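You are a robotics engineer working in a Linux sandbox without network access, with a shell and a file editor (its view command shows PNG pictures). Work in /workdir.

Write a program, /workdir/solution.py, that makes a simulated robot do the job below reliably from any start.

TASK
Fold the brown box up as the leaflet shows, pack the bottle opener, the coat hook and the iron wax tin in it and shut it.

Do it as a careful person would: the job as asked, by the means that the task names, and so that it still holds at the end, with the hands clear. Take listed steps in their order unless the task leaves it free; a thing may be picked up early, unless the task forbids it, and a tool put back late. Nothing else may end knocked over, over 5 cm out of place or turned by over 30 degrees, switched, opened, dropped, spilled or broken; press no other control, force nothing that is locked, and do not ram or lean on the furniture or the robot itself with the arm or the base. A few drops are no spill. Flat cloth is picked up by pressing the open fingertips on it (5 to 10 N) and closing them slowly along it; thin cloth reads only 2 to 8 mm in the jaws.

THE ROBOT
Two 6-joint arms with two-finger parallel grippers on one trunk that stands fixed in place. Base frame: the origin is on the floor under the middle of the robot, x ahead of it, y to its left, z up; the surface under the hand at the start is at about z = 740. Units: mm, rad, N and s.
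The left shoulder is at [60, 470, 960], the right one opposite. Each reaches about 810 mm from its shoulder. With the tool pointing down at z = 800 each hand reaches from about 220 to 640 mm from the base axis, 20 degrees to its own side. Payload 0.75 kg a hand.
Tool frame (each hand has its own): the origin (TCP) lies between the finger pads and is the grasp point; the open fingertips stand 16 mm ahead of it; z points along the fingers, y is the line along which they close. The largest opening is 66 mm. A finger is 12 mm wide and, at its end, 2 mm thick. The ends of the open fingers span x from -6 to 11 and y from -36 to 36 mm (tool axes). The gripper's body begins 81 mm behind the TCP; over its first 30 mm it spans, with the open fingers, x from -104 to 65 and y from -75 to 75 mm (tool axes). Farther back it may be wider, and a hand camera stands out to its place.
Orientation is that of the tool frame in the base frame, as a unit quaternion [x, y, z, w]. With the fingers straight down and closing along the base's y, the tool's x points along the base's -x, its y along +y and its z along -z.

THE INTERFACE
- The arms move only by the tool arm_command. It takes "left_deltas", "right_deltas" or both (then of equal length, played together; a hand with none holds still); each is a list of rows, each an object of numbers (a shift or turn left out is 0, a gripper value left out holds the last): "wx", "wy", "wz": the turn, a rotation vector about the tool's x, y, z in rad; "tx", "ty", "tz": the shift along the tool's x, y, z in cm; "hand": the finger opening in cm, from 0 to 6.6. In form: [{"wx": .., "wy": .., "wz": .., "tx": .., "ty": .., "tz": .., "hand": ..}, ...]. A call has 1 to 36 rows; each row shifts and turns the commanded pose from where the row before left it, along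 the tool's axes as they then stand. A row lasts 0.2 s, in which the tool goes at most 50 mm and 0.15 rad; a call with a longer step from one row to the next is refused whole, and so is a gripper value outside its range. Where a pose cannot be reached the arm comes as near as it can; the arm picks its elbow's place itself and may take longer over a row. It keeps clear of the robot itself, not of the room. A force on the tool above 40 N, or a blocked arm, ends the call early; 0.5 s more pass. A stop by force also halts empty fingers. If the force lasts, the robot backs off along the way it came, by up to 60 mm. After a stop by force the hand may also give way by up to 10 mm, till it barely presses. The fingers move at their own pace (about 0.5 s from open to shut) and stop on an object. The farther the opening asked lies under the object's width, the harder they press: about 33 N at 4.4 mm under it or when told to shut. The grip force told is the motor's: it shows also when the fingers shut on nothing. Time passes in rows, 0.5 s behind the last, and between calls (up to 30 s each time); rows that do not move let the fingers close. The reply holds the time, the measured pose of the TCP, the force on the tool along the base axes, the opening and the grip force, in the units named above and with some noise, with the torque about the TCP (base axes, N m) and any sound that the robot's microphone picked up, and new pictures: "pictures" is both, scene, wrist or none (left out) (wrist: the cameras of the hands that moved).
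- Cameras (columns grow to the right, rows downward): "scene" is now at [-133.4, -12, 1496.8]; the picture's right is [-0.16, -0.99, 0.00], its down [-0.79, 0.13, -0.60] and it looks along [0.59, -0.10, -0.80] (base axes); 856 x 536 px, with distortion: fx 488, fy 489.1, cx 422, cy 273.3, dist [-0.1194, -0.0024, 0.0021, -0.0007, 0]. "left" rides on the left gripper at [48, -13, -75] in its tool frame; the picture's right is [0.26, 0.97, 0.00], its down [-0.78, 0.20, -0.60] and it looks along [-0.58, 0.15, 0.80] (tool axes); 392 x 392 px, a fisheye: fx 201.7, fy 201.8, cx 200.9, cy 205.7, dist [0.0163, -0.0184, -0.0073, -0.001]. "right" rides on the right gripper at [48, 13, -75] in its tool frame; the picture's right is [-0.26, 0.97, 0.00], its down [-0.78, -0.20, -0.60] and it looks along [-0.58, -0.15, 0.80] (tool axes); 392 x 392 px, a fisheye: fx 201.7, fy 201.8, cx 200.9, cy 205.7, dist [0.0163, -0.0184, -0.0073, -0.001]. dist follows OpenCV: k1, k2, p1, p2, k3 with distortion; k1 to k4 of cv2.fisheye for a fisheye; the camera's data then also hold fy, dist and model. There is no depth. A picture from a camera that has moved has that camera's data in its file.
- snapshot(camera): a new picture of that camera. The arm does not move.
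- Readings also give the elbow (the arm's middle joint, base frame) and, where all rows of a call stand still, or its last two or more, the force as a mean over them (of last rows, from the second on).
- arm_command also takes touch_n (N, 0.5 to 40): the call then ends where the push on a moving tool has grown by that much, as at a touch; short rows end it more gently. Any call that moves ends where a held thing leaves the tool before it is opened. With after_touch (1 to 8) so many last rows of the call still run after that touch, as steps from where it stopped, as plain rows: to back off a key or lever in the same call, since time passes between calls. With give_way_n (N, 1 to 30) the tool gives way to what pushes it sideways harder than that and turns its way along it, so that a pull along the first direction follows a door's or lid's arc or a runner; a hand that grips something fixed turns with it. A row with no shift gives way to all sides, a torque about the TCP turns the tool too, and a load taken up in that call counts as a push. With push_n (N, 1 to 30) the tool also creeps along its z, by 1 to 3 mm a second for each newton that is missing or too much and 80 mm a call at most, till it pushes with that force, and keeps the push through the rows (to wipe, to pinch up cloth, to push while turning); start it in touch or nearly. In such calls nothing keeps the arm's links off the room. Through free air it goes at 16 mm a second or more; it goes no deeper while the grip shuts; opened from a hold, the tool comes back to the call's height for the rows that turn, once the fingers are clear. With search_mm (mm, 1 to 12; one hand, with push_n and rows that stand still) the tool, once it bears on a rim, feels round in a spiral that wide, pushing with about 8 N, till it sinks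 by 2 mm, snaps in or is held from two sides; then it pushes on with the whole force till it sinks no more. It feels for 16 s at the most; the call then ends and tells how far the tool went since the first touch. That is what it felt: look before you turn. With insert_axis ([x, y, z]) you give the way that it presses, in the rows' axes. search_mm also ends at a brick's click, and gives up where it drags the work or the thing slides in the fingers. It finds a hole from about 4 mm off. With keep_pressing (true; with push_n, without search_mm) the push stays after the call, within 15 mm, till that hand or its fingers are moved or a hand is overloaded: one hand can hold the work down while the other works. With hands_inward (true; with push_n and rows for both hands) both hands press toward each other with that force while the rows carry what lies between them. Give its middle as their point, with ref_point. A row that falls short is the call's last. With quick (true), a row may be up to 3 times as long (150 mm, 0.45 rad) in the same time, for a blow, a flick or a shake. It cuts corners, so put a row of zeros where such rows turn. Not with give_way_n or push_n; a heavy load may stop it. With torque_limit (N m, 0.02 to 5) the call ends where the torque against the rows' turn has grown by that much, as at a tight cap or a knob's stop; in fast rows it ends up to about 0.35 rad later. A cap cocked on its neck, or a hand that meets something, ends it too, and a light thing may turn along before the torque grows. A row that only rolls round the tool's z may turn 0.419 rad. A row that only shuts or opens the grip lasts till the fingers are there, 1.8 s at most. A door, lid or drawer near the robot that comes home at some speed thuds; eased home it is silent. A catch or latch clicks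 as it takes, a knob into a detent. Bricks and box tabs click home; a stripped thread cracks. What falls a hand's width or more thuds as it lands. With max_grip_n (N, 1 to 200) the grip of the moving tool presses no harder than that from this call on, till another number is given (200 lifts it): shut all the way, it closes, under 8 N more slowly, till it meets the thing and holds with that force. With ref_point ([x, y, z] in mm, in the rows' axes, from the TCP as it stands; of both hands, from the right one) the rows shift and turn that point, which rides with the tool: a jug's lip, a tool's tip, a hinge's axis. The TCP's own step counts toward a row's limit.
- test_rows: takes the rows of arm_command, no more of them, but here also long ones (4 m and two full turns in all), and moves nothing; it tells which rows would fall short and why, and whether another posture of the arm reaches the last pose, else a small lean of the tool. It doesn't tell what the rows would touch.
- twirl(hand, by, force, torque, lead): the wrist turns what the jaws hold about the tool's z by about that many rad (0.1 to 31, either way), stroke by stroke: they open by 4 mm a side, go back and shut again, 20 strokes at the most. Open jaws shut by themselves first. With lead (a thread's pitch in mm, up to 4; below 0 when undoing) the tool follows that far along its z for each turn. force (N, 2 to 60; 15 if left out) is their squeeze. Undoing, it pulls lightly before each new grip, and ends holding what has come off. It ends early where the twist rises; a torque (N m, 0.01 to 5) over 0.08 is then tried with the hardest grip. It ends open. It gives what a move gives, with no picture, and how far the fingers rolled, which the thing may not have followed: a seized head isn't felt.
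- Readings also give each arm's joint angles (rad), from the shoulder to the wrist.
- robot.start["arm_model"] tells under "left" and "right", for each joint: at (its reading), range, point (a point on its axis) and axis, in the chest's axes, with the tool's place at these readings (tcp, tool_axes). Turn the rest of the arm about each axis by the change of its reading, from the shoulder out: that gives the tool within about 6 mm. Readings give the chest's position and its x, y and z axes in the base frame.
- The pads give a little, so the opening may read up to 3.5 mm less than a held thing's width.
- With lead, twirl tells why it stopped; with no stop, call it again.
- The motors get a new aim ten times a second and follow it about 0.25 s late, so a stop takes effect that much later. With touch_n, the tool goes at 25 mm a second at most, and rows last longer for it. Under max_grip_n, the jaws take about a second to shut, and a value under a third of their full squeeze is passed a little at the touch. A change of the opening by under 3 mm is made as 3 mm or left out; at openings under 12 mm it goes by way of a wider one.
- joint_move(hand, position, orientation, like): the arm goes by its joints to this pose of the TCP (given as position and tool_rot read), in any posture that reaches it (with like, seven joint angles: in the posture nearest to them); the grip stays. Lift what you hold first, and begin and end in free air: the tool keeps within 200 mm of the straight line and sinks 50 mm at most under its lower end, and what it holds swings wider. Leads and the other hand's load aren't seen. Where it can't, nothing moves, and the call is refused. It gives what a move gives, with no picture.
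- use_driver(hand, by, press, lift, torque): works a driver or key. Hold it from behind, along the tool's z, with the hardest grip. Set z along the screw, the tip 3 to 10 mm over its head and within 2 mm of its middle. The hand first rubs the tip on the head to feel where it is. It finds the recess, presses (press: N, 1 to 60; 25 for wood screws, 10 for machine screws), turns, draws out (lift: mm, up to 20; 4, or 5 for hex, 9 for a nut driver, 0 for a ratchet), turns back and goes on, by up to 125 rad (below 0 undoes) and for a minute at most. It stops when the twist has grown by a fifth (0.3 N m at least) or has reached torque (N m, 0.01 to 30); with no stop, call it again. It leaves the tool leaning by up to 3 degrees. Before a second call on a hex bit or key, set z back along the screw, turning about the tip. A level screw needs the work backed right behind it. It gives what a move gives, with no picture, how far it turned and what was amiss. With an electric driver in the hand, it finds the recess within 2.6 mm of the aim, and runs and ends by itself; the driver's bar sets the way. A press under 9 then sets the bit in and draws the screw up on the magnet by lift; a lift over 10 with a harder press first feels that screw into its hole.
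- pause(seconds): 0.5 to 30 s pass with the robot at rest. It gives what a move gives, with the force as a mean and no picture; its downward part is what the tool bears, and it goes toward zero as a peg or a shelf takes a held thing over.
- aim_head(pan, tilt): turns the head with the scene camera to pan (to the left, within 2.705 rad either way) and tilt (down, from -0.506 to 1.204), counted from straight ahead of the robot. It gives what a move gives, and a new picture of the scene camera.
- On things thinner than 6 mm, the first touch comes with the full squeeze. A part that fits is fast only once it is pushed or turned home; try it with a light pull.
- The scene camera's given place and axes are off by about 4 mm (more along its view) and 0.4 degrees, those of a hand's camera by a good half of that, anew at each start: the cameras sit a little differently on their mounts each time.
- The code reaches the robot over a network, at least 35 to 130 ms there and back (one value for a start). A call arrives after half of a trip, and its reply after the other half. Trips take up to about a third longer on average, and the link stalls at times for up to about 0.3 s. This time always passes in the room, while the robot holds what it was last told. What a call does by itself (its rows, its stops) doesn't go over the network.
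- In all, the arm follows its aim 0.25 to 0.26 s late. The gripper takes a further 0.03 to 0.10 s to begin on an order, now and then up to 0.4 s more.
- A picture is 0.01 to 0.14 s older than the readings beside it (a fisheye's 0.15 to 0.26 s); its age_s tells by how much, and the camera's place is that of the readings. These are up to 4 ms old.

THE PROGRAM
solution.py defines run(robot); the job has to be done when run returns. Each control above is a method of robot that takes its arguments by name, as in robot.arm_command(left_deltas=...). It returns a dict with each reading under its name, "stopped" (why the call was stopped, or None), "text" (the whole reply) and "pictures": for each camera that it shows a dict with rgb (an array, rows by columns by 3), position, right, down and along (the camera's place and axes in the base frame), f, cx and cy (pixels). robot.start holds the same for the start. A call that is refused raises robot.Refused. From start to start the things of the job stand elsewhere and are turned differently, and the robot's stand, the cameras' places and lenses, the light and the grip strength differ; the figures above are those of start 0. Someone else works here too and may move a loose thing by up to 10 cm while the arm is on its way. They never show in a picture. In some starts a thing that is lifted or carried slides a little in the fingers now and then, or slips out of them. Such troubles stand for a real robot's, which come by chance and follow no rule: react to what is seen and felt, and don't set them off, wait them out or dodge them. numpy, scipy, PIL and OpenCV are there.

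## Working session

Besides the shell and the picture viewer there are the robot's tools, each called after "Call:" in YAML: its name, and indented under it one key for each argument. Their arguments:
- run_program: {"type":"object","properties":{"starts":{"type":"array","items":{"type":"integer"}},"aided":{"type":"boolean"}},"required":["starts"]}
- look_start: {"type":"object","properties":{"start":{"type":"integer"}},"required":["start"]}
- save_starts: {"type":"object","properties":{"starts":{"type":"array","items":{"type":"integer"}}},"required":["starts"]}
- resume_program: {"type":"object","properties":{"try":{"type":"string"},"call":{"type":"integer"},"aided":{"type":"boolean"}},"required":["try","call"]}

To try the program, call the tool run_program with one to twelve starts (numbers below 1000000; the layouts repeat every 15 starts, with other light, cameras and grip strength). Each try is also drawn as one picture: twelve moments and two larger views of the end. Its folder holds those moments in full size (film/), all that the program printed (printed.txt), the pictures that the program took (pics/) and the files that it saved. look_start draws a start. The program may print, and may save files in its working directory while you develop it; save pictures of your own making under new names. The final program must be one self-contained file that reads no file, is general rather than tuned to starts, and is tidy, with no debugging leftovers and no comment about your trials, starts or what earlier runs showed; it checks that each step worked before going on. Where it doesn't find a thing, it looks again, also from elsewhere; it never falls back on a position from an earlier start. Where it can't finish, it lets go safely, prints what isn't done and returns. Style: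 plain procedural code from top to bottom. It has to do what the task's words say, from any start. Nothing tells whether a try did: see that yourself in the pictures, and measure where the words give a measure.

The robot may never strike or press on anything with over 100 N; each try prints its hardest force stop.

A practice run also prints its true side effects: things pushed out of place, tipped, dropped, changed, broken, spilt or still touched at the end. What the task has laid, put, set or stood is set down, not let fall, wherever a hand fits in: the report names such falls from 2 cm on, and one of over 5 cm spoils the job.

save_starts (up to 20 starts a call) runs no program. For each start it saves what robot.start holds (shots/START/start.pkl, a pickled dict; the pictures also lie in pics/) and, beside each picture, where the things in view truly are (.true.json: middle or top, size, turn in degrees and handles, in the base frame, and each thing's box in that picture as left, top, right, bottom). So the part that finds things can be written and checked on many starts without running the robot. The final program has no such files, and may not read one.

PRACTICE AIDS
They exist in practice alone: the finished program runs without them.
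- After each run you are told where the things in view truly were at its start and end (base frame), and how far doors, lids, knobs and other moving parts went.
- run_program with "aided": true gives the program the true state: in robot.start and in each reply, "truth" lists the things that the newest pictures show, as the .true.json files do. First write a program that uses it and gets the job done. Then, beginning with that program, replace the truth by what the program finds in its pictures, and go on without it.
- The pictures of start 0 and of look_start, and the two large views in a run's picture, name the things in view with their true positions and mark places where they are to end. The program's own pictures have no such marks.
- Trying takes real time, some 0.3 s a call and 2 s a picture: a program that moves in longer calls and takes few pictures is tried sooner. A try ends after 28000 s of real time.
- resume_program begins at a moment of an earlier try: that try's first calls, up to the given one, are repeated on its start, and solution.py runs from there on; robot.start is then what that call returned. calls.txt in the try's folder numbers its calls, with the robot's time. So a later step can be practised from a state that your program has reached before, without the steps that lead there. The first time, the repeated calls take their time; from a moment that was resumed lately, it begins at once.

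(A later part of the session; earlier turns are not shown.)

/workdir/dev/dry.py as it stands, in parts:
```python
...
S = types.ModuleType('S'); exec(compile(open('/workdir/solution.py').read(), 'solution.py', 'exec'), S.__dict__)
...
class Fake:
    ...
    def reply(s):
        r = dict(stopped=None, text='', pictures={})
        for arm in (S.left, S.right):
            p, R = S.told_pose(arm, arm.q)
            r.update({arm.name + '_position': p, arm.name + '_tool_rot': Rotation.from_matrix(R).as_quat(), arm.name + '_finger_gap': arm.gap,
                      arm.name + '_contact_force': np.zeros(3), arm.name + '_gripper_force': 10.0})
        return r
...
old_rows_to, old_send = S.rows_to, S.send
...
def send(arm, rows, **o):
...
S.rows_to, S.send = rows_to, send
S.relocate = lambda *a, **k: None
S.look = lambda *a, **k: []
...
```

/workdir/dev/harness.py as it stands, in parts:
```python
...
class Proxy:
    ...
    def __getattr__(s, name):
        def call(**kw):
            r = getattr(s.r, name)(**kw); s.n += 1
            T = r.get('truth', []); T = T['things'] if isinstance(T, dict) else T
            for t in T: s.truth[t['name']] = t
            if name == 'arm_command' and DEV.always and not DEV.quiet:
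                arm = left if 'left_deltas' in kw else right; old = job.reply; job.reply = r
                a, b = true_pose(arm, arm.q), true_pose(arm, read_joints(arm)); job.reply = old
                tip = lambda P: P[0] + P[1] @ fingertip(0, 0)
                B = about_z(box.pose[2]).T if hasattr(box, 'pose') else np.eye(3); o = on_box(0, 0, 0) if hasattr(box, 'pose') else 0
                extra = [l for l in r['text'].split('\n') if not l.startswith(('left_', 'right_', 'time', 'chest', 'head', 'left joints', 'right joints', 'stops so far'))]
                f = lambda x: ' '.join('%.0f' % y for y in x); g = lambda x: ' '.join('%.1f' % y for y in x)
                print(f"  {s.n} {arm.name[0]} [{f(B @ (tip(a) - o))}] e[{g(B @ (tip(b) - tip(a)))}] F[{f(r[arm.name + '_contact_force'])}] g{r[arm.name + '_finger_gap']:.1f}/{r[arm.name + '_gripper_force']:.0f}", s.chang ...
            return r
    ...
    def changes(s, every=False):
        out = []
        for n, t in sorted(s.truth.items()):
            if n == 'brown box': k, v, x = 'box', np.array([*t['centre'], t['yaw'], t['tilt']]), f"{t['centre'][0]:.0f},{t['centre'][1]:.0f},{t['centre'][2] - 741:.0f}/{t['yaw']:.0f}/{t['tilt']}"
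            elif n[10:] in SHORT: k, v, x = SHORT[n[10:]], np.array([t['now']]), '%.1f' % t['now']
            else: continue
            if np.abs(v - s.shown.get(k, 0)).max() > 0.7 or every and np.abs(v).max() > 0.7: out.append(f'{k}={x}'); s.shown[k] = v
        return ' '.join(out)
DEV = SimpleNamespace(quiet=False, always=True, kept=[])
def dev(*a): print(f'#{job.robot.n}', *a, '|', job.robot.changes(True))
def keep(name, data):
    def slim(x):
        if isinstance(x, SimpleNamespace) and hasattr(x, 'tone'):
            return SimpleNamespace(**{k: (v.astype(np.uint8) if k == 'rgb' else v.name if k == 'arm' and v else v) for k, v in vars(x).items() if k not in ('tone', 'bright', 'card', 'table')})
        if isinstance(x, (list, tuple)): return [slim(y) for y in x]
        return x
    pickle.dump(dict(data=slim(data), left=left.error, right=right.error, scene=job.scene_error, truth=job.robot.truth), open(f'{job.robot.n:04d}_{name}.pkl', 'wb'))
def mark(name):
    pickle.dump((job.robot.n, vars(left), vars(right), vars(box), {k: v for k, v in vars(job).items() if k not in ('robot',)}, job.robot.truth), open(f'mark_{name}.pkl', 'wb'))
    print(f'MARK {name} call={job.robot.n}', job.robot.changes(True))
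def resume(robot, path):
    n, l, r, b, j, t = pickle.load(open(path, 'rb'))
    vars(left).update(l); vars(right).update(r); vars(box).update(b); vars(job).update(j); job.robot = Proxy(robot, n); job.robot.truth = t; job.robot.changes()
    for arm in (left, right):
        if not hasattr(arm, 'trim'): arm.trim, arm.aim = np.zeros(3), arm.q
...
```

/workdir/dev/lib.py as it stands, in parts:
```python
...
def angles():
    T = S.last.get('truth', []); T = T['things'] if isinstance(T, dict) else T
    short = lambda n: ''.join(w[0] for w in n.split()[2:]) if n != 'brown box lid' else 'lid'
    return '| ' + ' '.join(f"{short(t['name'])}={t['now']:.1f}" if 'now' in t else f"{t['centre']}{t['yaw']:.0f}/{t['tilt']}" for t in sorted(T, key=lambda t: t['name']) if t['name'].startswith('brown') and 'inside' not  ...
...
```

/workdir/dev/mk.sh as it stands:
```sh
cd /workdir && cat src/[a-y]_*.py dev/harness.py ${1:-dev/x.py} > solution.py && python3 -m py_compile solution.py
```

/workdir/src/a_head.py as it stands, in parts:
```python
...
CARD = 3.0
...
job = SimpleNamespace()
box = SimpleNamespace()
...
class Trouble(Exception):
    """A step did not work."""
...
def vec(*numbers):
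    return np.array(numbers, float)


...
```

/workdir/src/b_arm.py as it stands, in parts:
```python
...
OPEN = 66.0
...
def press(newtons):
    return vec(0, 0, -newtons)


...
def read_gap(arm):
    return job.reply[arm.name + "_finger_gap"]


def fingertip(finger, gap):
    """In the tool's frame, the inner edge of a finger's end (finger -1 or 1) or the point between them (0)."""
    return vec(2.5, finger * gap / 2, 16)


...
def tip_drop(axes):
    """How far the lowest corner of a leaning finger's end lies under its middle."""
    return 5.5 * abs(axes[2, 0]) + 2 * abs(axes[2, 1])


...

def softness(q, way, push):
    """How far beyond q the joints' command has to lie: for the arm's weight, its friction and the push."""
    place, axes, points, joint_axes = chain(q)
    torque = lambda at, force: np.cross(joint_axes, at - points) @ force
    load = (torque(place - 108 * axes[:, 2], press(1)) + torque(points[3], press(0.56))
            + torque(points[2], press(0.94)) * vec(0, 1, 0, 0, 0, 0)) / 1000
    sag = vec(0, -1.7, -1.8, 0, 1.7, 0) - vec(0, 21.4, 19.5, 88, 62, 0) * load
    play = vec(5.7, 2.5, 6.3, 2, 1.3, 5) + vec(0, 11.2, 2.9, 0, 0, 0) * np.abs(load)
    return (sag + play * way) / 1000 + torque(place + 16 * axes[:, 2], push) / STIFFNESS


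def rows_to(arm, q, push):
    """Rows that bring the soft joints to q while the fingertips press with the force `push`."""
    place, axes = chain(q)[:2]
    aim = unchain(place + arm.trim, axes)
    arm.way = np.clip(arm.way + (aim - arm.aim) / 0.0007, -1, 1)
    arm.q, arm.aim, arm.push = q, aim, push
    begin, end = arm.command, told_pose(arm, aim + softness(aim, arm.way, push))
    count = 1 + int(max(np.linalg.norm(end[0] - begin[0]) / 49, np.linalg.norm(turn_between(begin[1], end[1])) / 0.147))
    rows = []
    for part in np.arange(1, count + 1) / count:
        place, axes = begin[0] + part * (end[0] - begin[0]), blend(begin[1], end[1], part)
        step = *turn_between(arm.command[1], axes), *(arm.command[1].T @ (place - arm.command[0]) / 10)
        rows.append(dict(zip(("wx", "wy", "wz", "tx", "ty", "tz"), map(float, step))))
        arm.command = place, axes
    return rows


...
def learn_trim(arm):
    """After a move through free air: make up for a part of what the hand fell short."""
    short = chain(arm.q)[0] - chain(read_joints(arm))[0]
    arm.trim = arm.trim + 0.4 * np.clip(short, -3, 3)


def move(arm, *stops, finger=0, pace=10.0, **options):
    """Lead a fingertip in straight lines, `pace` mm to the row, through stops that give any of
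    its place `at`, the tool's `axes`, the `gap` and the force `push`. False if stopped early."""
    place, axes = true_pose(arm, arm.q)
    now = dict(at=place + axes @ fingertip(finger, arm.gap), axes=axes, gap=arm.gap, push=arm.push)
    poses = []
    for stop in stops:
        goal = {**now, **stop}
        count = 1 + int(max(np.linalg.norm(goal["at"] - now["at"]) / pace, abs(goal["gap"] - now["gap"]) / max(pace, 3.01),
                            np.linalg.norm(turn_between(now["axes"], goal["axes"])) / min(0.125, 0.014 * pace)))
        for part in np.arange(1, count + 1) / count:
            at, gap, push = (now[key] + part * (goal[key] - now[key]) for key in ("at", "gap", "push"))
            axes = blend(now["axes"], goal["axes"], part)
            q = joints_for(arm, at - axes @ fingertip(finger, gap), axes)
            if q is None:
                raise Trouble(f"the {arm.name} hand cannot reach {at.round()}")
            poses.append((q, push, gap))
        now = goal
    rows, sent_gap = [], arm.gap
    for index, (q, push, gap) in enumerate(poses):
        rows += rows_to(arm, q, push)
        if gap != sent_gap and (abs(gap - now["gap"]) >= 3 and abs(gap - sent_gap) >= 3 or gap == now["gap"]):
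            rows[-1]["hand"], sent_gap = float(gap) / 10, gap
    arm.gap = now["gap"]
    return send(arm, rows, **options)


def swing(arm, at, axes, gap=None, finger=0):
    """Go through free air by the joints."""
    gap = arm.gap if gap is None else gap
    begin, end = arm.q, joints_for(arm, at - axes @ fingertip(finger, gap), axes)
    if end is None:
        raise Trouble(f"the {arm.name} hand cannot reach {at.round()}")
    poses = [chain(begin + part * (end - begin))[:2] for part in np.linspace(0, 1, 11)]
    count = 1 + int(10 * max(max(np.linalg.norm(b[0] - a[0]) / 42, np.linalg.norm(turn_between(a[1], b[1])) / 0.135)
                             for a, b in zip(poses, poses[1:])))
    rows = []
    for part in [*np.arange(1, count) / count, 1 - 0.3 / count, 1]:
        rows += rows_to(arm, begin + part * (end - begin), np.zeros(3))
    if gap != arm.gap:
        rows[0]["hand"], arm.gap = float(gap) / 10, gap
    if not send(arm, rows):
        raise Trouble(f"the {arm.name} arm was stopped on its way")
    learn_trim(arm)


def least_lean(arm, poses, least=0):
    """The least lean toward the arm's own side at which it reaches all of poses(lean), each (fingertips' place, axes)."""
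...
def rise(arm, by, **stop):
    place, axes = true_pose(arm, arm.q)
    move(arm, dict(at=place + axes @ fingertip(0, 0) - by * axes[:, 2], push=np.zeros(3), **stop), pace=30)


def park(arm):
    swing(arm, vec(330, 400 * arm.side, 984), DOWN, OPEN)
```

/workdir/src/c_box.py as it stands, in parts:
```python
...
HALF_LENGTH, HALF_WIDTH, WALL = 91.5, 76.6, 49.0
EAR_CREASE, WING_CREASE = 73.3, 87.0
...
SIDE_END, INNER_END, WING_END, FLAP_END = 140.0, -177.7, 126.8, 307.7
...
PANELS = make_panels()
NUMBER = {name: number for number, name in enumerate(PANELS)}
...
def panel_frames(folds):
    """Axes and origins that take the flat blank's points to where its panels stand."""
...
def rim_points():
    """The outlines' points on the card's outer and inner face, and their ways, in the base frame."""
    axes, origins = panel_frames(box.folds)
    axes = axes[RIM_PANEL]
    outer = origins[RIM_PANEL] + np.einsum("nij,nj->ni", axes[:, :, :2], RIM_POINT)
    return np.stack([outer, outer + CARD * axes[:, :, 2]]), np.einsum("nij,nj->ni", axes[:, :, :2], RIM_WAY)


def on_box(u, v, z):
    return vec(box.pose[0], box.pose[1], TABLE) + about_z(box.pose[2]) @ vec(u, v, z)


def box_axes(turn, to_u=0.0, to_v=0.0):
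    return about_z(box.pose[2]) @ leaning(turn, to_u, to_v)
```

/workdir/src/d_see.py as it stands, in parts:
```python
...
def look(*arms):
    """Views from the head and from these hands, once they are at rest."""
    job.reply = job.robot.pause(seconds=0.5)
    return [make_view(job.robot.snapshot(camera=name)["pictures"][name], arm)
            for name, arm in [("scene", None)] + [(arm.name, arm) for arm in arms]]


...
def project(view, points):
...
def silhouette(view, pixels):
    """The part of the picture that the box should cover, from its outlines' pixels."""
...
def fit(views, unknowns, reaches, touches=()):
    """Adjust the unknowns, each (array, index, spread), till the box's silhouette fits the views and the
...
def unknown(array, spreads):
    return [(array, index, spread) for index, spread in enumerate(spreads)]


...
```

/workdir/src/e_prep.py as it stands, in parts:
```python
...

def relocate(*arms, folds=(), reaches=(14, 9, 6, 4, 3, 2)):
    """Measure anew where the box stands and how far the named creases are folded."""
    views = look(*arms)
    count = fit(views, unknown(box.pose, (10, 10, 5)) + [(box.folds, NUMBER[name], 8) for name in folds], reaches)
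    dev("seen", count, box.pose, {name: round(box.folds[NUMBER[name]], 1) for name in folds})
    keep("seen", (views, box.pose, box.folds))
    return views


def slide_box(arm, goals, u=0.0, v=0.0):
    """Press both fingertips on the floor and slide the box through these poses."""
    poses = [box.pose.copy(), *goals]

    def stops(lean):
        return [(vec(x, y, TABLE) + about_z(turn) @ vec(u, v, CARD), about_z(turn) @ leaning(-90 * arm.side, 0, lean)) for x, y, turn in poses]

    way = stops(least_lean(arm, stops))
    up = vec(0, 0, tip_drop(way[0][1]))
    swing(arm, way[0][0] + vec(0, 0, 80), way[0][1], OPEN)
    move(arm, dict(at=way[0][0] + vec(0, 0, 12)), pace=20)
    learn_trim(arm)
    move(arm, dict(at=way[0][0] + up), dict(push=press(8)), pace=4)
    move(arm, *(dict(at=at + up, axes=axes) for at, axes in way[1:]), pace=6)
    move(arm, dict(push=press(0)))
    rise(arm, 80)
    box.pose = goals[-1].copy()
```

View /tmp/m.png

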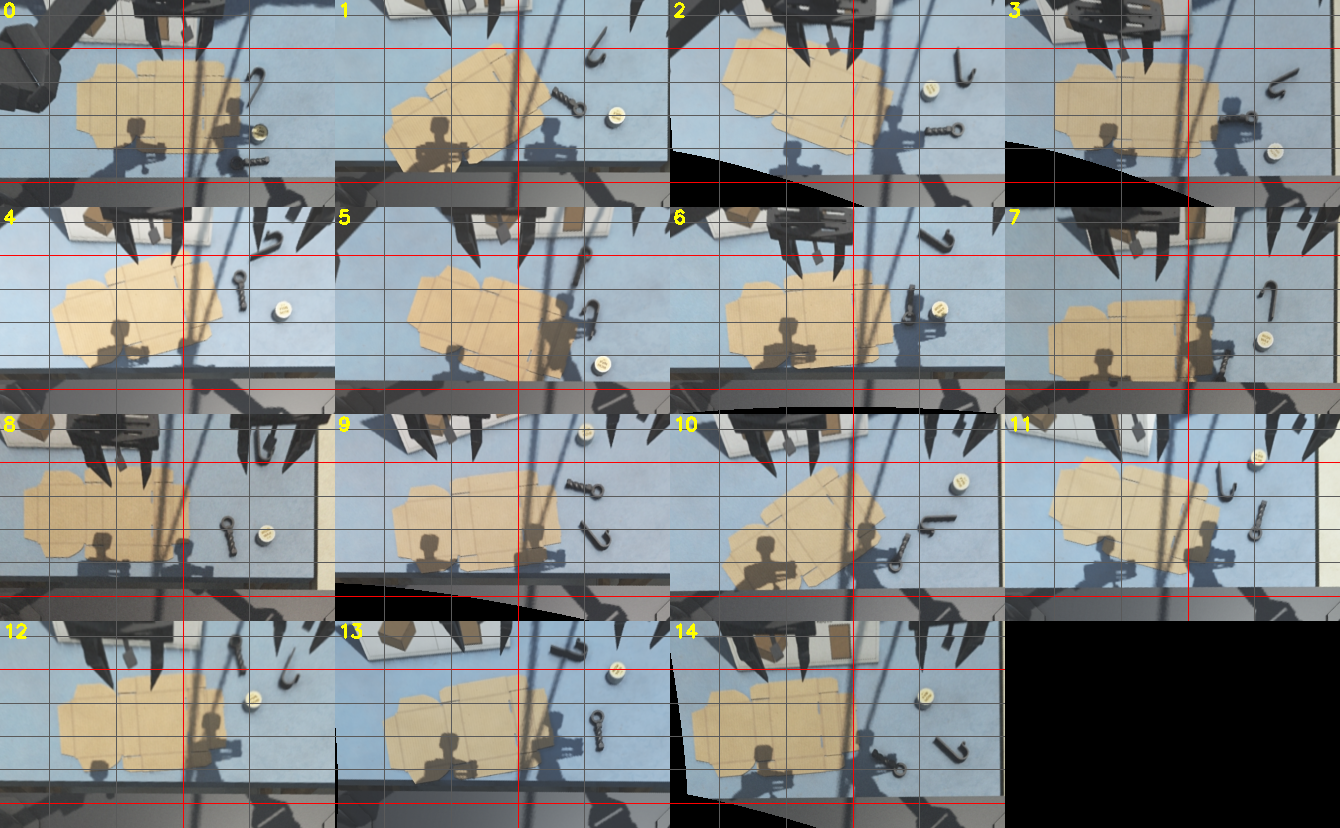

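```bash
cd /workdir && python3 - <<'EOF'
p='/workdir/src/e_prep.py'; s=open(p).read()
a=s.index("def relocate("); b=s.index("def slide_box")
s=s[:a]+'''def scan_fold(views, name, angles):
    """Take the angle of a crease at which the box's silhouette covers the most card and the least table."""
    scores = []
    for angle in angles:
        box.folds[NUMBER[name]] = angle
        points = rim_points()[0]
        masks = [silhouette(view, project(view, points)) > 0 for view in views]
        scores.append(sum(view.card[mask].sum() - view.table[mask].sum() for view, mask in zip(views, masks)))
    box.folds[NUMBER[name]] = angles[np.argmax(scores)]


def relocate(*arms, folds=(), reaches=(14, 9, 6, 4, 3, 2)):
    """Measure anew where the box stands and how far the named creases are folded."""
    views = look(*arms)
    count = fit(views, unknown(box.pose, (10, 10, 5)), reaches)
    if folds:
        for name in folds:
            scan_fold(views, name, np.arange(0, 121, 4))
        count = fit(views, unknown(box.pose, (5, 5, 3)) + [(box.folds, NUMBER[name], 5) for name in folds], (5, 4, 3, 2))
    dev("seen", count, box.pose, *(f"{name}:{box.folds[NUMBER[name]]:.1f}" for name in folds))
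    keep("seen", (views, box.pose, box.folds))
    return views


'''+s[b:]
open(p,'w').write(s)
EOF
cat > src/f_fold.py <<'EOF'


# ---------------------------------------------------------------- folding

def fold_of(name):
    return box.folds[NUMBER[name]]


def curl(arm, name, along, inset, roll, shut):
    """Pin the flat card `inset` mm inside a crease with one finger, take the edge beyond the crease with the
    other one and roll the hand. With `shut`, go on to squeeze the panel over. Gives the fingers' last gap."""
    _, crease, (du, dv), _ = PANELS[name]
    pin, turn = -(du + dv), -90 * abs(du)
    at = on_box(crease[0] - inset * du + along * abs(dv), crease[1] - inset * dv + along * abs(du), CARD)

    def rolled(angle, lean):
        return box_axes(turn, -angle * du - lean * abs(dv), -angle * dv + lean * abs(du))

    lean = least_lean(arm, lambda lean: [(at - rolled(angle, lean) @ vec(0, 33 * pin, 0), rolled(angle, lean)) for angle in (-3, roll)])
    at[2] += 5.5 * np.sin(np.radians(abs(lean)))
    swing(arm, at + vec(0, 0, 85), rolled(-3, lean), OPEN, pin)
    move(arm, dict(at=at + vec(0, 0, 8)), finger=pin, pace=20)
    learn_trim(arm)
    move(arm, dict(at=at), dict(push=press(20)), finger=pin, pace=4)
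    send(arm, [dict(hand=(inset + 22) / 10), {}, {}], max_grip_n=8)
    for angle in (roll / 2, roll) if shut else (roll,):
        arm.gap = read_gap(arm)
        move(arm, dict(at=at, axes=rolled(angle, lean)), finger=pin, pace=6)
    while shut and read_gap(arm) > 12:
        before = arm.gap = read_gap(arm)
        move(arm, dict(at=at, gap=before - 9), finger=pin, max_grip_n=12)
        if read_gap(arm) > before - 2:
            break
    job.reply = job.robot.pause(seconds=8 if shut else 0.5)
    dev("held")
    gap = arm.gap = read_gap(arm)
    move(arm, dict(at=at, gap=OPEN, push=press(12)), dict(axes=rolled(0, lean)), dict(push=press(0)), finger=pin, pace=8)
    rise(arm, 90)
    return gap


def fold_over(name, along, length, goal):
    """Curl a panel in strokes till it stays folded by `goal` degrees."""
    for _ in range(7):
        fold = fold_of(name)
        if fold >= goal:
            return
        inset = min(60 - length * np.cos(np.radians(max(fold - 6, 0))), 45)
        curl(left, name, along, inset, 22 if fold < 4 else 40, fold >= 4)
        relocate(left, folds=[name])
    raise Trouble(f"the {name} panel does not stay folded")
EOF
cat > dev/x.py <<'EOF'
def run(robot):
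    resume(robot, '/workdir/runs/020_start0/mark_placed.pkl')
    fold_over('far', 10, 48.5, 74); mark('far')
    fold_over('near', 10, 48.5, 74); mark('sides')
EOF
python3 - <<'EOF'
p='/workdir/dev/dry.py'; s=open(p).read()
s=s.replace("r = dict(stopped=None,","r = dict(time=0, stopped=None,")
s=s.replace("S.relocate = lambda *a, **k: None","""def relocate(*a, folds=(), **k):
    for n in folds:
        f = S.box.folds[S.NUMBER[n]]; S.box.folds[S.NUMBER[n]] = 8 if f < 4 else 30 if f < 20 else 82 if n in ('near', 'far') else 99
S.relocate = relocate""")
open(p,'w').write(s)
EOF
sh dev/mk.sh && python3 dev/dry.py
```

```text
dry ok 70 calls
```

Call:
resume_program:
  try: "020_start0"
  call: 92
  aided: true

```text
start 0: the program crashed; ended at 293 s after 86 calls; force stops 0; side effects: none; picture: runs/028_start0/film.png
truly, at the start (base frame, mm): brown box middle [433.0, 10.0, 741.0], turned -1.0 degrees; bottle opener middle [263.0, -197.0, 748.0], turned 95.0 degrees; brown box inside top [433.0, 11.0, 743.0], turned -1.0 degrees; coat hook middle [492.0, -203.0, 749.0], turned 150.0 degrees; iron wax tin middle [345.0, -226.0, 749.0], turned 75.0 degrees; brown box left side middle [317.0, 11.0, 741.0], turned to 0.0 degrees (shut 90.0, open 0.0); brown box left front ear middle [316.0, -92.0, 741.0], turned to -0.0 degrees (shut 90.0, open 0.0); brown box left back ear middle [318.0, 111.0, 741.0], turned to 0.0 degrees (shut 90.0, open 0.0); brown box front wall middle [432.0, -92.0, 741.0], turned to -0.0 degrees (shut 90.0, open 0.0); brown box back wall middle [434.0, 111.0, 741.0], turned to -0.0 degrees (shut 90.0, open 0.0); brown box wall top middle [431.0, -120.0, 741.0], turned to -0.0 degrees (shut 90.0, open 0.0); brown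 box inner wall middle [431.0, -147.0, 741.0], turned to -0.0 degrees (shut 90.0, open 0.0); brown box right side middle [549.0, 8.0, 741.0], turned to 0.0 degrees (shut 90.0, open 0.0); brown box left lid wing middle [329.0, 211.0, 741.0], turned to 0.0 degrees (shut 90.0, open 0.0); brown box right front ear middle [548.0, -94.0, 741.0], turned to -0.0 degrees (shut 90.0, open 0.0); brown box lid middle [435.0, 207.0, 741.0], turned to 0.0 degrees (shut 90.0, open 0.0)
truly, at the end (base frame, mm): brown box middle [361.0, 93.0, 741.0], turned 6.0 degrees; bottle opener middle [263.0, -197.0, 748.0], turned 95.0 degrees; brown box inside top [361.0, 94.0, 743.0], turned 6.0 degrees; coat hook middle [492.0, -203.0, 749.0], turned 150.0 degrees; iron wax tin middle [345.0, -226.0, 749.0], turned 75.0 degrees; brown box right side middle [456.0, 103.0, 766.0], turned to 81.6 degrees (shut 90.0, open 0.0); brown box right back ear middle [445.0, 203.0, 766.0], turned to 0.3 degrees (shut 90.0, open 0.0); brown box right front ear middle [467.0, 1.0, 766.0], turned to 0.3 degrees (shut 90.0, open 0.0); brown box back wall middle [351.0, 193.0, 741.0], turned to -0.0 degrees (shut 90.0, open 0.0); brown box front wall middle [372.0, -8.0, 742.0], turned to 0.6 degrees (shut 90.0, open 0.0); brown box wall top middle [375.0, -36.0, 742.0], turned to -0.1 degrees (shut 90.0, open 0.0); brown box right lid wing middle [445.0, 303.0, 742.0], turned to 0.1 degrees (shut 90.0, open 0.0); brown box inner wall middle [378.0, -63.0, 742.0], turned to -0.1 degrees (shut 90.0, open 0.0); leaflet middle [718.0, 166.0, 873.0], turned -93.0 degrees; brown box lid middle [340.0, 289.0, 741.0], turned to -0.0 degrees (shut 90.0, open 0.0); brown box left side middle [246.0, 80.0, 742.0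], turned to 0.4 degrees (shut 90.0, open 0.0)
truly, parts that move: brown box left side turns from 90 (shut) to 0 (open) degrees: 0 at the start, 0 to 0.4 on the way, 0.4 at the end; brown box left front ear turns from 90 (shut) to 0 (open) degrees: -0 at the start, -0 to -0 on the way, -0 at the end; brown box left back ear turns from 90 (shut) to 0 (open) degrees: 0 at the start, 0 to 0.3 on the way, 0.2 at the end; brown box front wall turns from 90 (shut) to 0 (open) degrees: -0 at the start, -0 to 0.6 on the way, 0.6 at the end; brown box back wall turns from 90 (shut) to 0 (open) degrees: -0 at the start, -0 to 0.2 on the way, -0 at the end; brown box wall top turns from 90 (shut) to 0 (open) degrees: -0 at the start, -0.1 to -0 on the way, -0.1 at the end; brown box inner wall turns from 90 (shut) to 0 (open) degrees: -0 at the start, -0.1 to -0 on the way, -0.1 at the end; brown box right side turns from 90 (shut) to 0 (open) degrees: 0 at the start, 0 to 139.3 on the way, 81.6 at the end
=376,95,0/5/0 far=52.8
  144 l [96 10 17] e[6.5 3.7 3.3] F[9 0 24] g50.4/10 far=52.0
#145 held | box=375,95,0/5/0 far=51.9
  146 l [113 10 3] e[0.6 0.4 -0.0] F[-8 6 2] g66.1/0 box=373,95,0/4/0 far=26.5
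  147 l [113 10 93] e[1.6 1.2 -0.2] F[0 -0 -2] g66.1/0 box=373,95,1/4/0
#150 seen 416 [375.9  92.9   4.8] far:26.1 | box=373,95,1/4/0 far=26.5
  151 l [110 10 86] e[1.1 0.5 -0.3] F[0 -1 1] g66.1/0 
  152 l [110 10 9] e[1.0 0.6 0.6] F[1 -1 2] g66.1/0 
  153 l [110 10 1] e[0.7 -0.0 0.0] F[-2 1 24] g65.5/0 box=373,95,0/4/0
  154 l [110 10 1] e[1.2 0.0 0.0] F[0 0 23] g64.1/5 box=375,95,0/4/0
  155 l [107 10 14] e[-3.5 2.1 -2.0] F[8 -5 12] g55.2/6 box=373,94,0/6/0 far=45.4
  156 l [98 10 21] e[-0.9 2.7 -1.5] F[8 -5 16] g48.4/7 box=372,93,0/6/0 far=70.5
  157 l [92 10 16] e[6.0 3.1 3.4] F[8 -0 25] g47.3/10 box=371,93,0/6/0 far=69.6
#158 held | box=371,93,0/7/0 far=69.3
  159 l [110 10 3] e[-1.0 0.5 -0.3] F[-6 5 2] g66.1/0 box=368,93,0/6/0 far=38.4
  160 l [110 10 93] e[-0.4 1.0 -0.7] F[-0 -0 -4] g66.1/0 
#163 seen 387 [370.1  91.2   6.6] far:38.5 | box=368,93,0/6/0 far=38.4
  164 l [105 10 86] e[-0.5 -0.3 0.6] F[0 -0 2] g66.1/0 
  165 l [105 10 9] e[-0.4 -0.3 -0.2] F[0 -1 1] g66.1/0 
  166 l [105 10 1] e[0.3 0.4 0.1] F[-2 -1 26] g65.0/0 
  167 l [105 10 1] e[0.6 0.4 0.2] F[-3 2 22] g62.2/7 box=369,93,0/6/0
  168 l [102 10 14] e[-4.3 2.4 -2.7] F[8 -5 11] g48.2/3 far=66.8
  169 l [91 10 18] e[0.3 3.4 -2.5] F[4 -1 24] g40.0/0 box=369,93,0/7/0 far=93.3
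  170 l [84 10 13] e[2.1 2.7 -0.4] F[6 -2 26] g28.6/0 far=107.9
  171 l [80 10 9] e[1.9 2.4 0.1] F[6 -2 26] g17.4/0 box=368,93,0/7/0 far=121.2
  172 l [76 10 6] e[4.5 2.2 2.3] F[7 -1 25] g12.0/9 fbe=-1.7 ffe=-1.7 far=135.7
#173 held | box=368,93,0/7/0 fbe=-9.7 ffe=-9.8 far=139.3
  174 l [105 10 3] e[-0.3 1.0 0.3] F[-7 5 1] g66.1/0 box=361,93,0/6/0 fbe=0.3 ffe=0.3 far=81.6
  175 l [105 10 93] e[0.3 0.9 0.4] F[-1 0 -3] g66.1/0 
#178 seen 305 [364.1  90.8   6.5] far:82.6 | box=361,93,0/6/0 far=81.6
Traceback (most recent call last):
  File "solution.py", line 715, in run
    fold_over('far', 10, 48.5, 74); mark('far')
    ~~~~~~~~~^^^^^^^^^^^^^^^^^^^^^
  File "solution.py", line 658, in fold_over
    raise Trouble(f"the {name} panel does not stay folded")
<run_path>.Trouble: the far panel does not stay folded
```

```bash
cd /workdir; head -52 runs/028_start0/printed.txt | grep -v -E '\[11[0-9] 10 (8|9)[0-9]?\]' | cut -c1-120
```

```text
  95 l [113 10 1] e[0.7 -0.7 0.0] F[-2 -0 22] g65.5/0 box=384,101,0/-1/0
  96 l [113 10 1] e[1.4 -0.7 -0.2] F[-3 3 22] g62.4/5 box=386,101,0/-1/0
  97 l [109 10 15] e[-10.2 0.7 -5.5] F[4 -4 10] g33.9/0 
#98 held | box=386,101,0/-1/0
  99 l [113 10 3] e[-0.5 -0.6 -0.1] F[-5 4 3] g66.1/0 box=382,101,0/-1/0
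#103 seen 427 [384.7  99.4  -0.6] far:-0.2 | box=382,101,1/-1/0
  106 l [113 10 1] e[1.0 0.2 0.1] F[0 -0 24] g65.5/0 box=382,101,0/-1/0
  107 l [113 10 1] e[1.5 0.2 0.1] F[-1 1 24] g64.1/5 box=383,101,0/-1/0
  108 l [110 10 15] e[-7.5 1.7 -4.4] F[7 -4 12] g42.8/0 
#109 held | box=384,101,0/-1/0
  110 l [113 10 3] e[-1.1 -0.4 -0.2] F[-6 5 3] g66.1/0 box=380,101,1/-1/0
#114 seen 422 [383.2  98.6  -0.6] far:-0.1 | box=380,100,0/-1/0
  117 l [113 10 1] e[0.3 -0.0 0.1] F[-4 2 24] g65.0/0 
  118 l [113 10 1] e[1.8 -0.0 0.0] F[-2 1 24] g61.6/6 box=383,100,0/-1/0
  119 l [109 10 15] e[-8.1 1.4 -5.3] F[6 -3 11] g35.3/0 
#120 held | box=383,100,0/-1/0
  121 l [113 10 3] e[-0.4 0.1 0.0] F[-8 5 2] g65.8/0 box=379,101,0/-1/0
#125 seen 434 [381.7  98.7  -0.7] far:0.0 | box=379,101,0/-1/0
  128 l [113 10 1] e[-0.6 0.3 0.3] F[-4 2 26] g64.7/0 
  129 l [113 10 1] e[1.5 0.1 0.1] F[-3 -0 23] g59.9/6 box=383,100,0/-1/0
  130 l [108 10 14] e[-1.5 4.0 -0.8] F[9 -5 13] g57.7/9 box=378,98,0/2/0 far=28.2
#131 held | box=378,98,0/2/0 far=28.3
  132 l [113 10 3] e[0.6 0.5 -0.2] F[-8 6 2] g66.1/0 box=378,97,0/2/0 far=9.3
#136 seen 425 [380.9  95.4   2.1] far:8.7 | box=378,97,0/2/0 far=9.3
  139 l [113 10 1] e[-0.2 -0.1 0.2] F[-7 4 23] g65.5/0 
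  140 l [113 10 1] e[1.0 -0.0 0.0] F[-2 1 24] g62.4/6 box=381,97,0/2/0
  141 l [109 10 14] e[-2.8 2.8 -1.2] F[9 -6 13] g58.0/6 box=377,95,0/4/0 far=32.4
  142 l [102 10 22] e[-1.0 3.2 -0.9] F[8 -4 13] g53.2/6 box=377,95,0/5/0 far=54.0
  143 l [97 10 17] e[5.2 3.3 3.0] F[9 -3 22] g51.2/9 box=376,95,0/5/0 far=52.8
  144 l [96 10 17] e[6.5 3.7 3.3] F[9 0 24] g50.4/10 far=52.0
#145 held | box=375,95,0/5/0 far=51.9
  146 l [113 10 3] e[0.6 0.4 -0.0] F[-8 6 2] g66.1/0 box=373,95,0/4/0 far=26.5
#150 seen 416 [375.9  92.9   4.8] far:26.1 | box=373,95,1/4/0 far=26.5
  153 l [110 10 1] e[0.7 -0.0 0.0] F[-2 1 24] g65.5/0 box=373,95,0/4/0
  154 l [110 10 1] e[1.2 0.0 0.0] F[0 0 23] g64.1/5 box=375,95,0/4/0
```

```bash
cd /workdir && python3 - <<'EOF'
p='/workdir/src/b_arm.py'; s=open(p).read()
s=s.replace("def softness(q, way, push):","def softness(q, way, push, tip):").replace("torque(place + 16 * axes[:, 2], push)","torque(place + axes @ tip, push)")
s=s.replace('''def rows_to(arm, q, push):
    """Rows that bring the soft joints to q while the fingertips press with the force `push`."""''','''def rows_to(arm, q, push, tip):
    """Rows that bring the soft joints to q while the tool's point `tip` presses with the force `push`."""''')
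s=s.replace("softness(aim, arm.way, push))","softness(aim, arm.way, push, tip))")
s=s.replace("rows += rows_to(arm, q, push)","rows += rows_to(arm, q, push, fingertip(finger, gap))")
s=s.replace("rows_to(arm, begin + part * (end - begin), np.zeros(3))","rows_to(arm, begin + part * (end - begin), np.zeros(3), np.zeros(3))")
open(p,'w').write(s)
p='/workdir/dev/dry.py'; s=open(p).read()
s=s.replace("def rows_to(arm, q, push):\n    LOG.append((arm, q)); return old_rows_to(arm, q, push)","def rows_to(arm, q, *a):\n    LOG.append((arm, q)); return old_rows_to(arm, q, *a)")
open(p,'w').write(s)
p='/workdir/src/c_box.py'; s=open(p).read()
s+='''

def on_panel(name, u, v, off, folds):
    """Where a point of the flat blank lies, `off` mm off the card's outer face, with these creases folded anew."""
    axes, origins = panel_frames([folds.get(panel, fold) for panel, fold in zip(PANELS, box.folds)])
    return origins[NUMBER[name]] + axes[NUMBER[name]] @ vec(u, v, -off)
'''
open(p,'w').write(s)
p='/workdir/src/f_fold.py'; s=open(p).read()
s=s.replace("def curl(arm, name, along, inset, roll, shut):","def curl(arm, name, along, inset, span, roll, shut):")
s=s.replace('''    move(arm, dict(at=at), dict(push=press(20)), finger=pin, pace=4)
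    send(arm, [dict(hand=(inset + 22) / 10), {}, {}], max_grip_n=8)
    for angle in (roll / 2, roll) if shut else (roll,):
''','''    move(arm, dict(at=at), dict(push=press(18)), finger=pin, pace=4)
    send(arm, [dict(hand=(span - 4) / 10), {}, {}], max_grip_n=16)
    send(arm, [dict(hand=(inset + 22) / 10)], max_grip_n=8)
    for angle in (roll / 2, roll) if shut else (roll,):
''')
s=s.replace("move(arm, dict(at=at, gap=OPEN, push=press(12)), dict(axes=rolled(0, lean)), dict(push=press(0)), finger=pin, pace=8)",
"move(arm, dict(at=at, push=press(3)), dict(gap=OPEN), dict(axes=rolled(0, lean), at=at + vec(0, 0, 5), push=press(0)), finger=pin, pace=8)")
s=s.replace("range(7)","range(9)").replace("curl(left, name, along, inset, 22 if fold < 4 else 40, fold >= 4)","curl(left, name, along, inset, inset + length * np.cos(np.radians(fold)), 28 if fold < 4 else 43, fold >= 4)")
s+='''

def hold_down(arm, u, v, turn, least):
    """Press both fingertips on card that lies flat."""
    at = on_box(u, v, CARD)
    pose = lambda lean: [(at, box_axes(turn, 0, lean))]
    axes = pose(least_lean(arm, pose, least))[0][1]
    at[2] += tip_drop(axes)
    swing(arm, at + vec(0, 0, 90), axes, OPEN)
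    move(arm, dict(at=at + vec(0, 0, 12)), pace=20)
    learn_trim(arm)
    move(arm, dict(at=at), dict(push=press(20)), pace=4)


def let_up(arm):
    move(arm, dict(push=press(0)))
    rise(arm, 100)


def fold_ear(arm, s, t):
    """Sweep an ear in with the shut fingers, far beyond square, and wait till it has set."""
    name = f"{'far' if s > 0 else 'near'} {'back' if t > 0 else 'front'} ear"

    def poses(lean):
        return [(on_panel(name, s * (HALF_LENGTH + 19), t * (EAR_CREASE + 42), off, {name: angle}),
                 box_axes(90 * t, -s * np.interp(angle, (60, 140), (0, 20)), lean))
                for angle, off in [(0, 24)] + [(angle, 3) for angle in range(0, 166, 15)]]

    way = [dict(at=at, axes=axes) for at, axes in poses(least_lean(arm, poses, 16))]
    swing(arm, way[0]["at"] + vec(0, 0, 70), way[0]["axes"], 0.0)
    move(arm, way[0], pace=20)
    learn_trim(arm)
    move(arm, *way[1:], pace=8)
    job.reply = job.robot.pause(seconds=8)
    dev("held")
    move(arm, *way[:5:-1], dict(at=way[6]["at"] + vec(0, 0, 70)), pace=12)
    box.folds[NUMBER[name]] = 93


def chain_at(front, rolled):
    return {"front": front, "top": rolled / 2, "inner": rolled / 2}


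def raise_front(arm, u):
    """Lift the front wall by the raised end of the inner wall, with the pad of the outer finger."""
    def poses(lean):
        axes = box_axes(0, -10, lean)
        ends = [on_panel("inner", u, INNER_END, 0, chain_at(*folds)) for folds in ((0, 14), (10, 30), (25, 45), (45, 60), (65, 70), (85, 75))]
        under = 9 * axes[:, 2]
        first = on_box(u, INNER_END - 8, 3)
        return [(at, axes) for at in [first, first + (on_box(0, 12, 0) - on_box(0, 0, 0))] + [end + under for end in ends[1:]]]

    way = [dict(at=at, axes=axes) for at, axes in poses(least_lean(arm, lambda lean: [(at + 15 * axes[:, 1], axes) for at, axes in poses(lean)], 20))]
    swing(arm, way[0]["at"] + vec(0, 0, 70), way[0]["axes"], 30.0, -1)
    move(arm, dict(at=way[0]["at"] + vec(0, 0, 10)), finger=-1, pace=20)
    learn_trim(arm)
    move(arm, *way[:2], finger=-1, pace=4)
    for stop in way[2:]:
        move(arm, stop, finger=-1, pace=6)
    job.reply = job.robot.pause(seconds=8)
    dev("held")
    move(arm, dict(at=on_box(u, -125, 112)), dict(at=on_box(u, -140, 125)), finger=-1, pace=10)
    for name, fold in chain_at(50, 35).items():
        box.folds[NUMBER[name]] = fold
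'''
open(p,'w').write(s)
p='/workdir/dev/harness.py'; s=open(p).read()
s=s.replace("""                print(f"  {s.n} {arm.name[0]}""","""                ch = s.changes()
                if ch or extra or DEV.all: print(f" {s.n}{arm.name[0]}""").replace(", s.changes(), *extra)",", ch, *extra)").replace("quiet=False,","all=False, quiet=False,")
s=s.replace("def dev(*a): print(f'#{job.robot.n}', *a, '|', job.robot.changes(True))","def dev(*a):\n    ch = job.robot.changes()\n    if a != ('held',) or ch: print(f'#{job.robot.n}', *a, ch)")
s=s.replace("e[{g(B @ (tip(b) - tip(a)))}] F[{f(r[arm.name + '_contact_force'])}]","e[{f(B @ (tip(b) - tip(a)))}] F{r[arm.name + '_contact_force'][2]:.0f}")
open(p,'w').write(s)
EOF
cat > dev/x.py <<'EOF'
def run(robot):
    resume(robot, '/workdir/runs/020_start0/mark_placed.pkl')
    fold_over('far', 10, 48.5, 74)
    fold_over('near', 10, 48.5, 74); mark('sides')
    hold_down(right, 0, -105, -90, 10)
    fold_ear(left, 1, 1); fold_ear(left, -1, 1)
    let_up(right); relocate(left, right); mark('backears')
    hold_down(left, 0, 25, 90, 8)
    fold_ear(right, 1, -1); fold_ear(right, -1, -1)
    let_up(left); relocate(left, right); park(right); mark('ears')
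EOF
sh dev/mk.sh && python3 dev/dry.py
```

```text
right hold_down:674 rail~other.d405=11 finger-1~other.d405=28
left fold_ear:695 d405~other.wrist=25
right fold_ear:698 finger-1~other.eye=4 eye~other.eye=8 rail~other.eye=11 eye~other.rail=14
right fold_ear:701 finger-1~other.eye=4 eye~other.eye=8 rail~other.eye=11 eye~other.rail=14
right fold_ear:696 rail~stand=23
right fold_ear:698 eye~other.eye=7 rail~other.eye=12 finger+1~other.eye=12 eye~other.wrist=12
right fold_ear:701 eye~other.eye=7 rail~other.eye=12 eye~other.wrist=12 finger+1~other.eye=16
dry ok 103 calls
```

```bash
cd /workdir && cat > dev/x.py <<'EOF'
def run(robot):
    resume(robot, '/workdir/runs/020_start0/mark_placed.pkl')
    fold_over('far', 10, 48.5, 74)
    fold_over('near', 10, 48.5, 74); mark('sides')
    park(left)
    hold_down(right, 0, -105, -90, 16)
    fold_ear(left, 1, 1); fold_ear(left, -1, 1)
    let_up(right); relocate(left, right); park(right); mark('backears')
    hold_down(left, 0, 105, 90, 12)
    fold_ear(right, 1, -1); fold_ear(right, -1, -1)
    let_up(left); relocate(left, right); park(right); mark('ears')
EOF
sh dev/mk.sh && python3 dev/dry.py
```

```text
right fold_ear:696 rail~stand=23
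dry ok 105 calls
```

Call:
resume_program:
  try: "020_start0"
  call: 92
  aided: true

```text
start 0: the program crashed; ended at 529 s after 212 calls; force stops 2, the hardest at 41 N; side effects: gift box left back ear is still touched; gift box does not stay where it was left; picture: runs/029_start0/film.png
truly, at the start (base frame, mm): brown box middle [433.0, 10.0, 741.0], turned -1.0 degrees; bottle opener middle [263.0, -197.0, 748.0], turned 95.0 degrees; brown box inside top [433.0, 11.0, 743.0], turned -1.0 degrees; coat hook middle [492.0, -203.0, 749.0], turned 150.0 degrees; iron wax tin middle [345.0, -226.0, 749.0], turned 75.0 degrees; brown box left side middle [317.0, 11.0, 741.0], turned to 0.0 degrees (shut 90.0, open 0.0); brown box left front ear middle [316.0, -92.0, 741.0], turned to -0.0 degrees (shut 90.0, open 0.0); brown box left back ear middle [318.0, 111.0, 741.0], turned to 0.0 degrees (shut 90.0, open 0.0); brown box front wall middle [432.0, -92.0, 741.0], turned to -0.0 degrees (shut 90.0, open 0.0); brown box back wall middle [434.0, 111.0, 741.0], turned to -0.0 degrees (shut 90.0, open 0.0); brown box wall top middle [431.0, -120.0, 741.0], turned to -0.0 degrees (shut 90.0, open 0.0); brown box inner wall middle [431.0, -147.0, 741.0], turned to -0.0 degrees (shut 90.0, open 0.0); brown box right side middle [549.0, 8.0, 741.0], turned to 0.0 degrees (shut 90.0, open 0.0); brown box left lid wing middle [329.0, 211.0, 741.0], turned to 0.0 degrees (shut 90.0, open 0.0); brown box right front ear middle [548.0, -94.0, 741.0], turned to -0.0 degrees (shut 90.0, open 0.0); brown box lid middle [435.0, 207.0, 741.0], turned to 0.0 degrees (shut 90.0, open 0.0)
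truly, at the end (base frame, mm): brown box middle [530.0, 52.0, 770.0], turned -14.0 degrees; bottle opener middle [263.0, -197.0, 748.0], turned 95.0 degrees; brown box inside top [530.0, 54.0, 771.0], turned -14.0 degrees; coat hook middle [492.0, -203.0, 749.0], turned 150.0 degrees; iron wax tin middle [345.0, -226.0, 749.0], turned 75.0 degrees; brown box left back ear middle [478.0, 168.0, 764.0], turned to -8.3 degrees (shut 90.0, open 0.0); brown box left lid wing middle [474.0, 270.0, 753.0], turned to 0.7 degrees (shut 90.0, open 0.0); brown box back wall middle [553.0, 151.0, 771.0], turned to 2.6 degrees (shut 90.0, open 0.0); brown box left side middle [458.0, 70.0, 763.0], turned to 139.0 degrees (shut 90.0, open 0.0); brown box lid middle [571.0, 244.0, 785.0], turned to 8.6 degrees (shut 90.0, open 0.0); brown box right back ear middle [633.0, 131.0, 822.0], turned to 2.7 degrees (shut 90.0, open 0.0); brown box lid flap middle [587.0, 332.0, 801.0], turned to 0.8 degrees (shut 90.0, open 0.0); brown box left front ear middle [427.0, -27.0, 767.0], turned to -15.4 degrees (shut 90.0, open 0.0); brown box right side middle [610.0, 33.0, 823.0], turned to 82.1 degrees (shut 90.0, open 0.0); brown box right lid wing middle [669.0, 223.0, 819.0], turned to 2.4 degrees (shut 90.0, open 0.0); brown box front wall middle [506.0, -46.0, 771.0], turned to 2.2 degrees (shut 90.0, open 0.0)
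truly, parts that move: brown box left side turns from 90 (shut) to 0 (open) degrees: 0 at the start, 0 to 149.2 on the way, 139 at the end; brown box left front ear turns from 90 (shut) to 0 (open) degrees: -0 at the start, -37.7 to 0.3 on the way, -15.4 at the end; brown box left back ear turns from 90 (shut) to 0 (open) degrees: 0 at the start, -37.7 to 23 on the way, -8.3 at the end; brown box front wall turns from 90 (shut) to 0 (open) degrees: -0 at the start, -0.1 to 2.3 on the way, 2.2 at the end; brown box back wall turns from 90 (shut) to 0 (open) degrees: -0 at the start, -13 to 2.6 on the way, 2.6 at the end; brown box wall top turns from 90 (shut) to 0 (open) degrees: -0 at the start, -0.2 to 6.2 on the way, 3.6 at the end; brown box inner wall turns from 90 (shut) to 0 (open) degrees: -0 at the start, -0 to 3.8 on the way, 3.3 at the end; brown box right side turns from 90 (shut) to 0 (open) degrees: 0 at the start, 0 to 141.6 on the way, 82.1 at the end
0/3/0 nbe=-37.7 nfe=-37.7 near=149.2
 276l [-87 10 8] e[-1 -3 8] F-2 g65.8/0 box=434,78,0/4/0 nbe=-15.4 nfe=-15.4 near=88.3
#280 seen 285 [436.5  76.9   4.5] near:93.3 
MARK sides call=280 box=434,78,0/4/0 nbe=-15.4 nfe=-15.4 near=88.3 fbe=-0.9 ffe=-0.9 far=82.3
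 284r [-0 -105 5] e[-0 -2 -1] F23 g65.5/0 box=434,78,1/4/0
 287l [78 34 22] e[5 2 9] F4 g0.0/0 box=434,77,0/4/0 fbe=1.3 far=123.3 top=1.1
#288 held far=122.0
 289l [54 89 94] e[1 2 4] F-2 g0.0/0 box=431,78,1/5/0 fbe=2.4 far=83.5
 291l [-116 115 22] e[1 -1 1] F3 g0.0/0 nbe=-9.0
 292l [-75 34 20] e[47 57 1] F-0 g0.0/0 box=464,51,5/-3/3 back=-13.0 front=2.2 nbe=23.0 near=122.9 lid=10.0 stopped in row 22 (left hand): the force on the tool passed its limit at 40 N (the readings are from after the stop); the commanded pose is now the measured one
#293 held box=466,49,4/-4/3 back=-9.1 nbe=14.7 near=126.0 lid=5.6
 294l [-51 89 88] e[-7 -8 -1] F-14 g0.0/1 box=444,42,36/-2/14 back=-1.7 inner=3.6 nbe=5.3 near=110.6 lid=-1.0 top=6.2
 295r [-0 -105 5] e[18 -0 28] F0 g66.1/0 box=451,47,41/0/16 nbe=6.1 near=106.7 top=4.6
 296r [-0 -133 101] e[23 -10 39] F-1 g66.1/0 box=451,47,42/0/16 top=3.6
#300 seen 40 [440.8  76.3   4.4] box=451,46,42/0/16 near=105.9
 301r [-147 -466 244] e[3 -10 17] F1 g66.1/0 box=452,46,43/0/16 near=105.2 flap=0.8
MARK backears call=301 box=452,46,43/0/16 back=-1.7 front=2.2 inner=3.3 nbe=5.6 nfe=-15.4 near=105.2 lid=-1.0 flap=0.8 fbe=2.5 ffe=-1.3 far=83.2 top=3.6
 302l [-0 105 94] e[-1 -5 9] F1 g65.8/0 box=536,68,49/-3/16 nbe=4.2 near=110.9
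 303l [-0 105 16] e[9 -3 15] F5 g66.1/0 box=531,53,30/-13/16 back=2.5 nbe=-7.7 near=137.6 lid=5.3 fw=1.1
 304l [-0 105 4] e[11 -2 15] F22 g66.1/0 box=530,52,29/-14/18 nbe=-8.4 near=139.0 lid=8.6 fw=2.4 far=82.1
Traceback (most recent call last):
  File "solution.py", line 796, in run
    fold_ear(right, 1, -1); fold_ear(right, -1, -1)
    ~~~~~~~~^^^^^^^^^^^^^^
  File "solution.py", line 694, in fold_ear
    way = [dict(at=at, axes=axes) for at, axes in poses(least_lean(arm, poses, 16))]
                                                        ~~~~~~~~~~^^^^^^^^^^^^^^^^
  File "solution.py", line 279, in least_lean
    raise Trouble(f"the box is out of the {arm.name} hand's reach")
<run_path>.Trouble: the box is out of the right hand's reach
```

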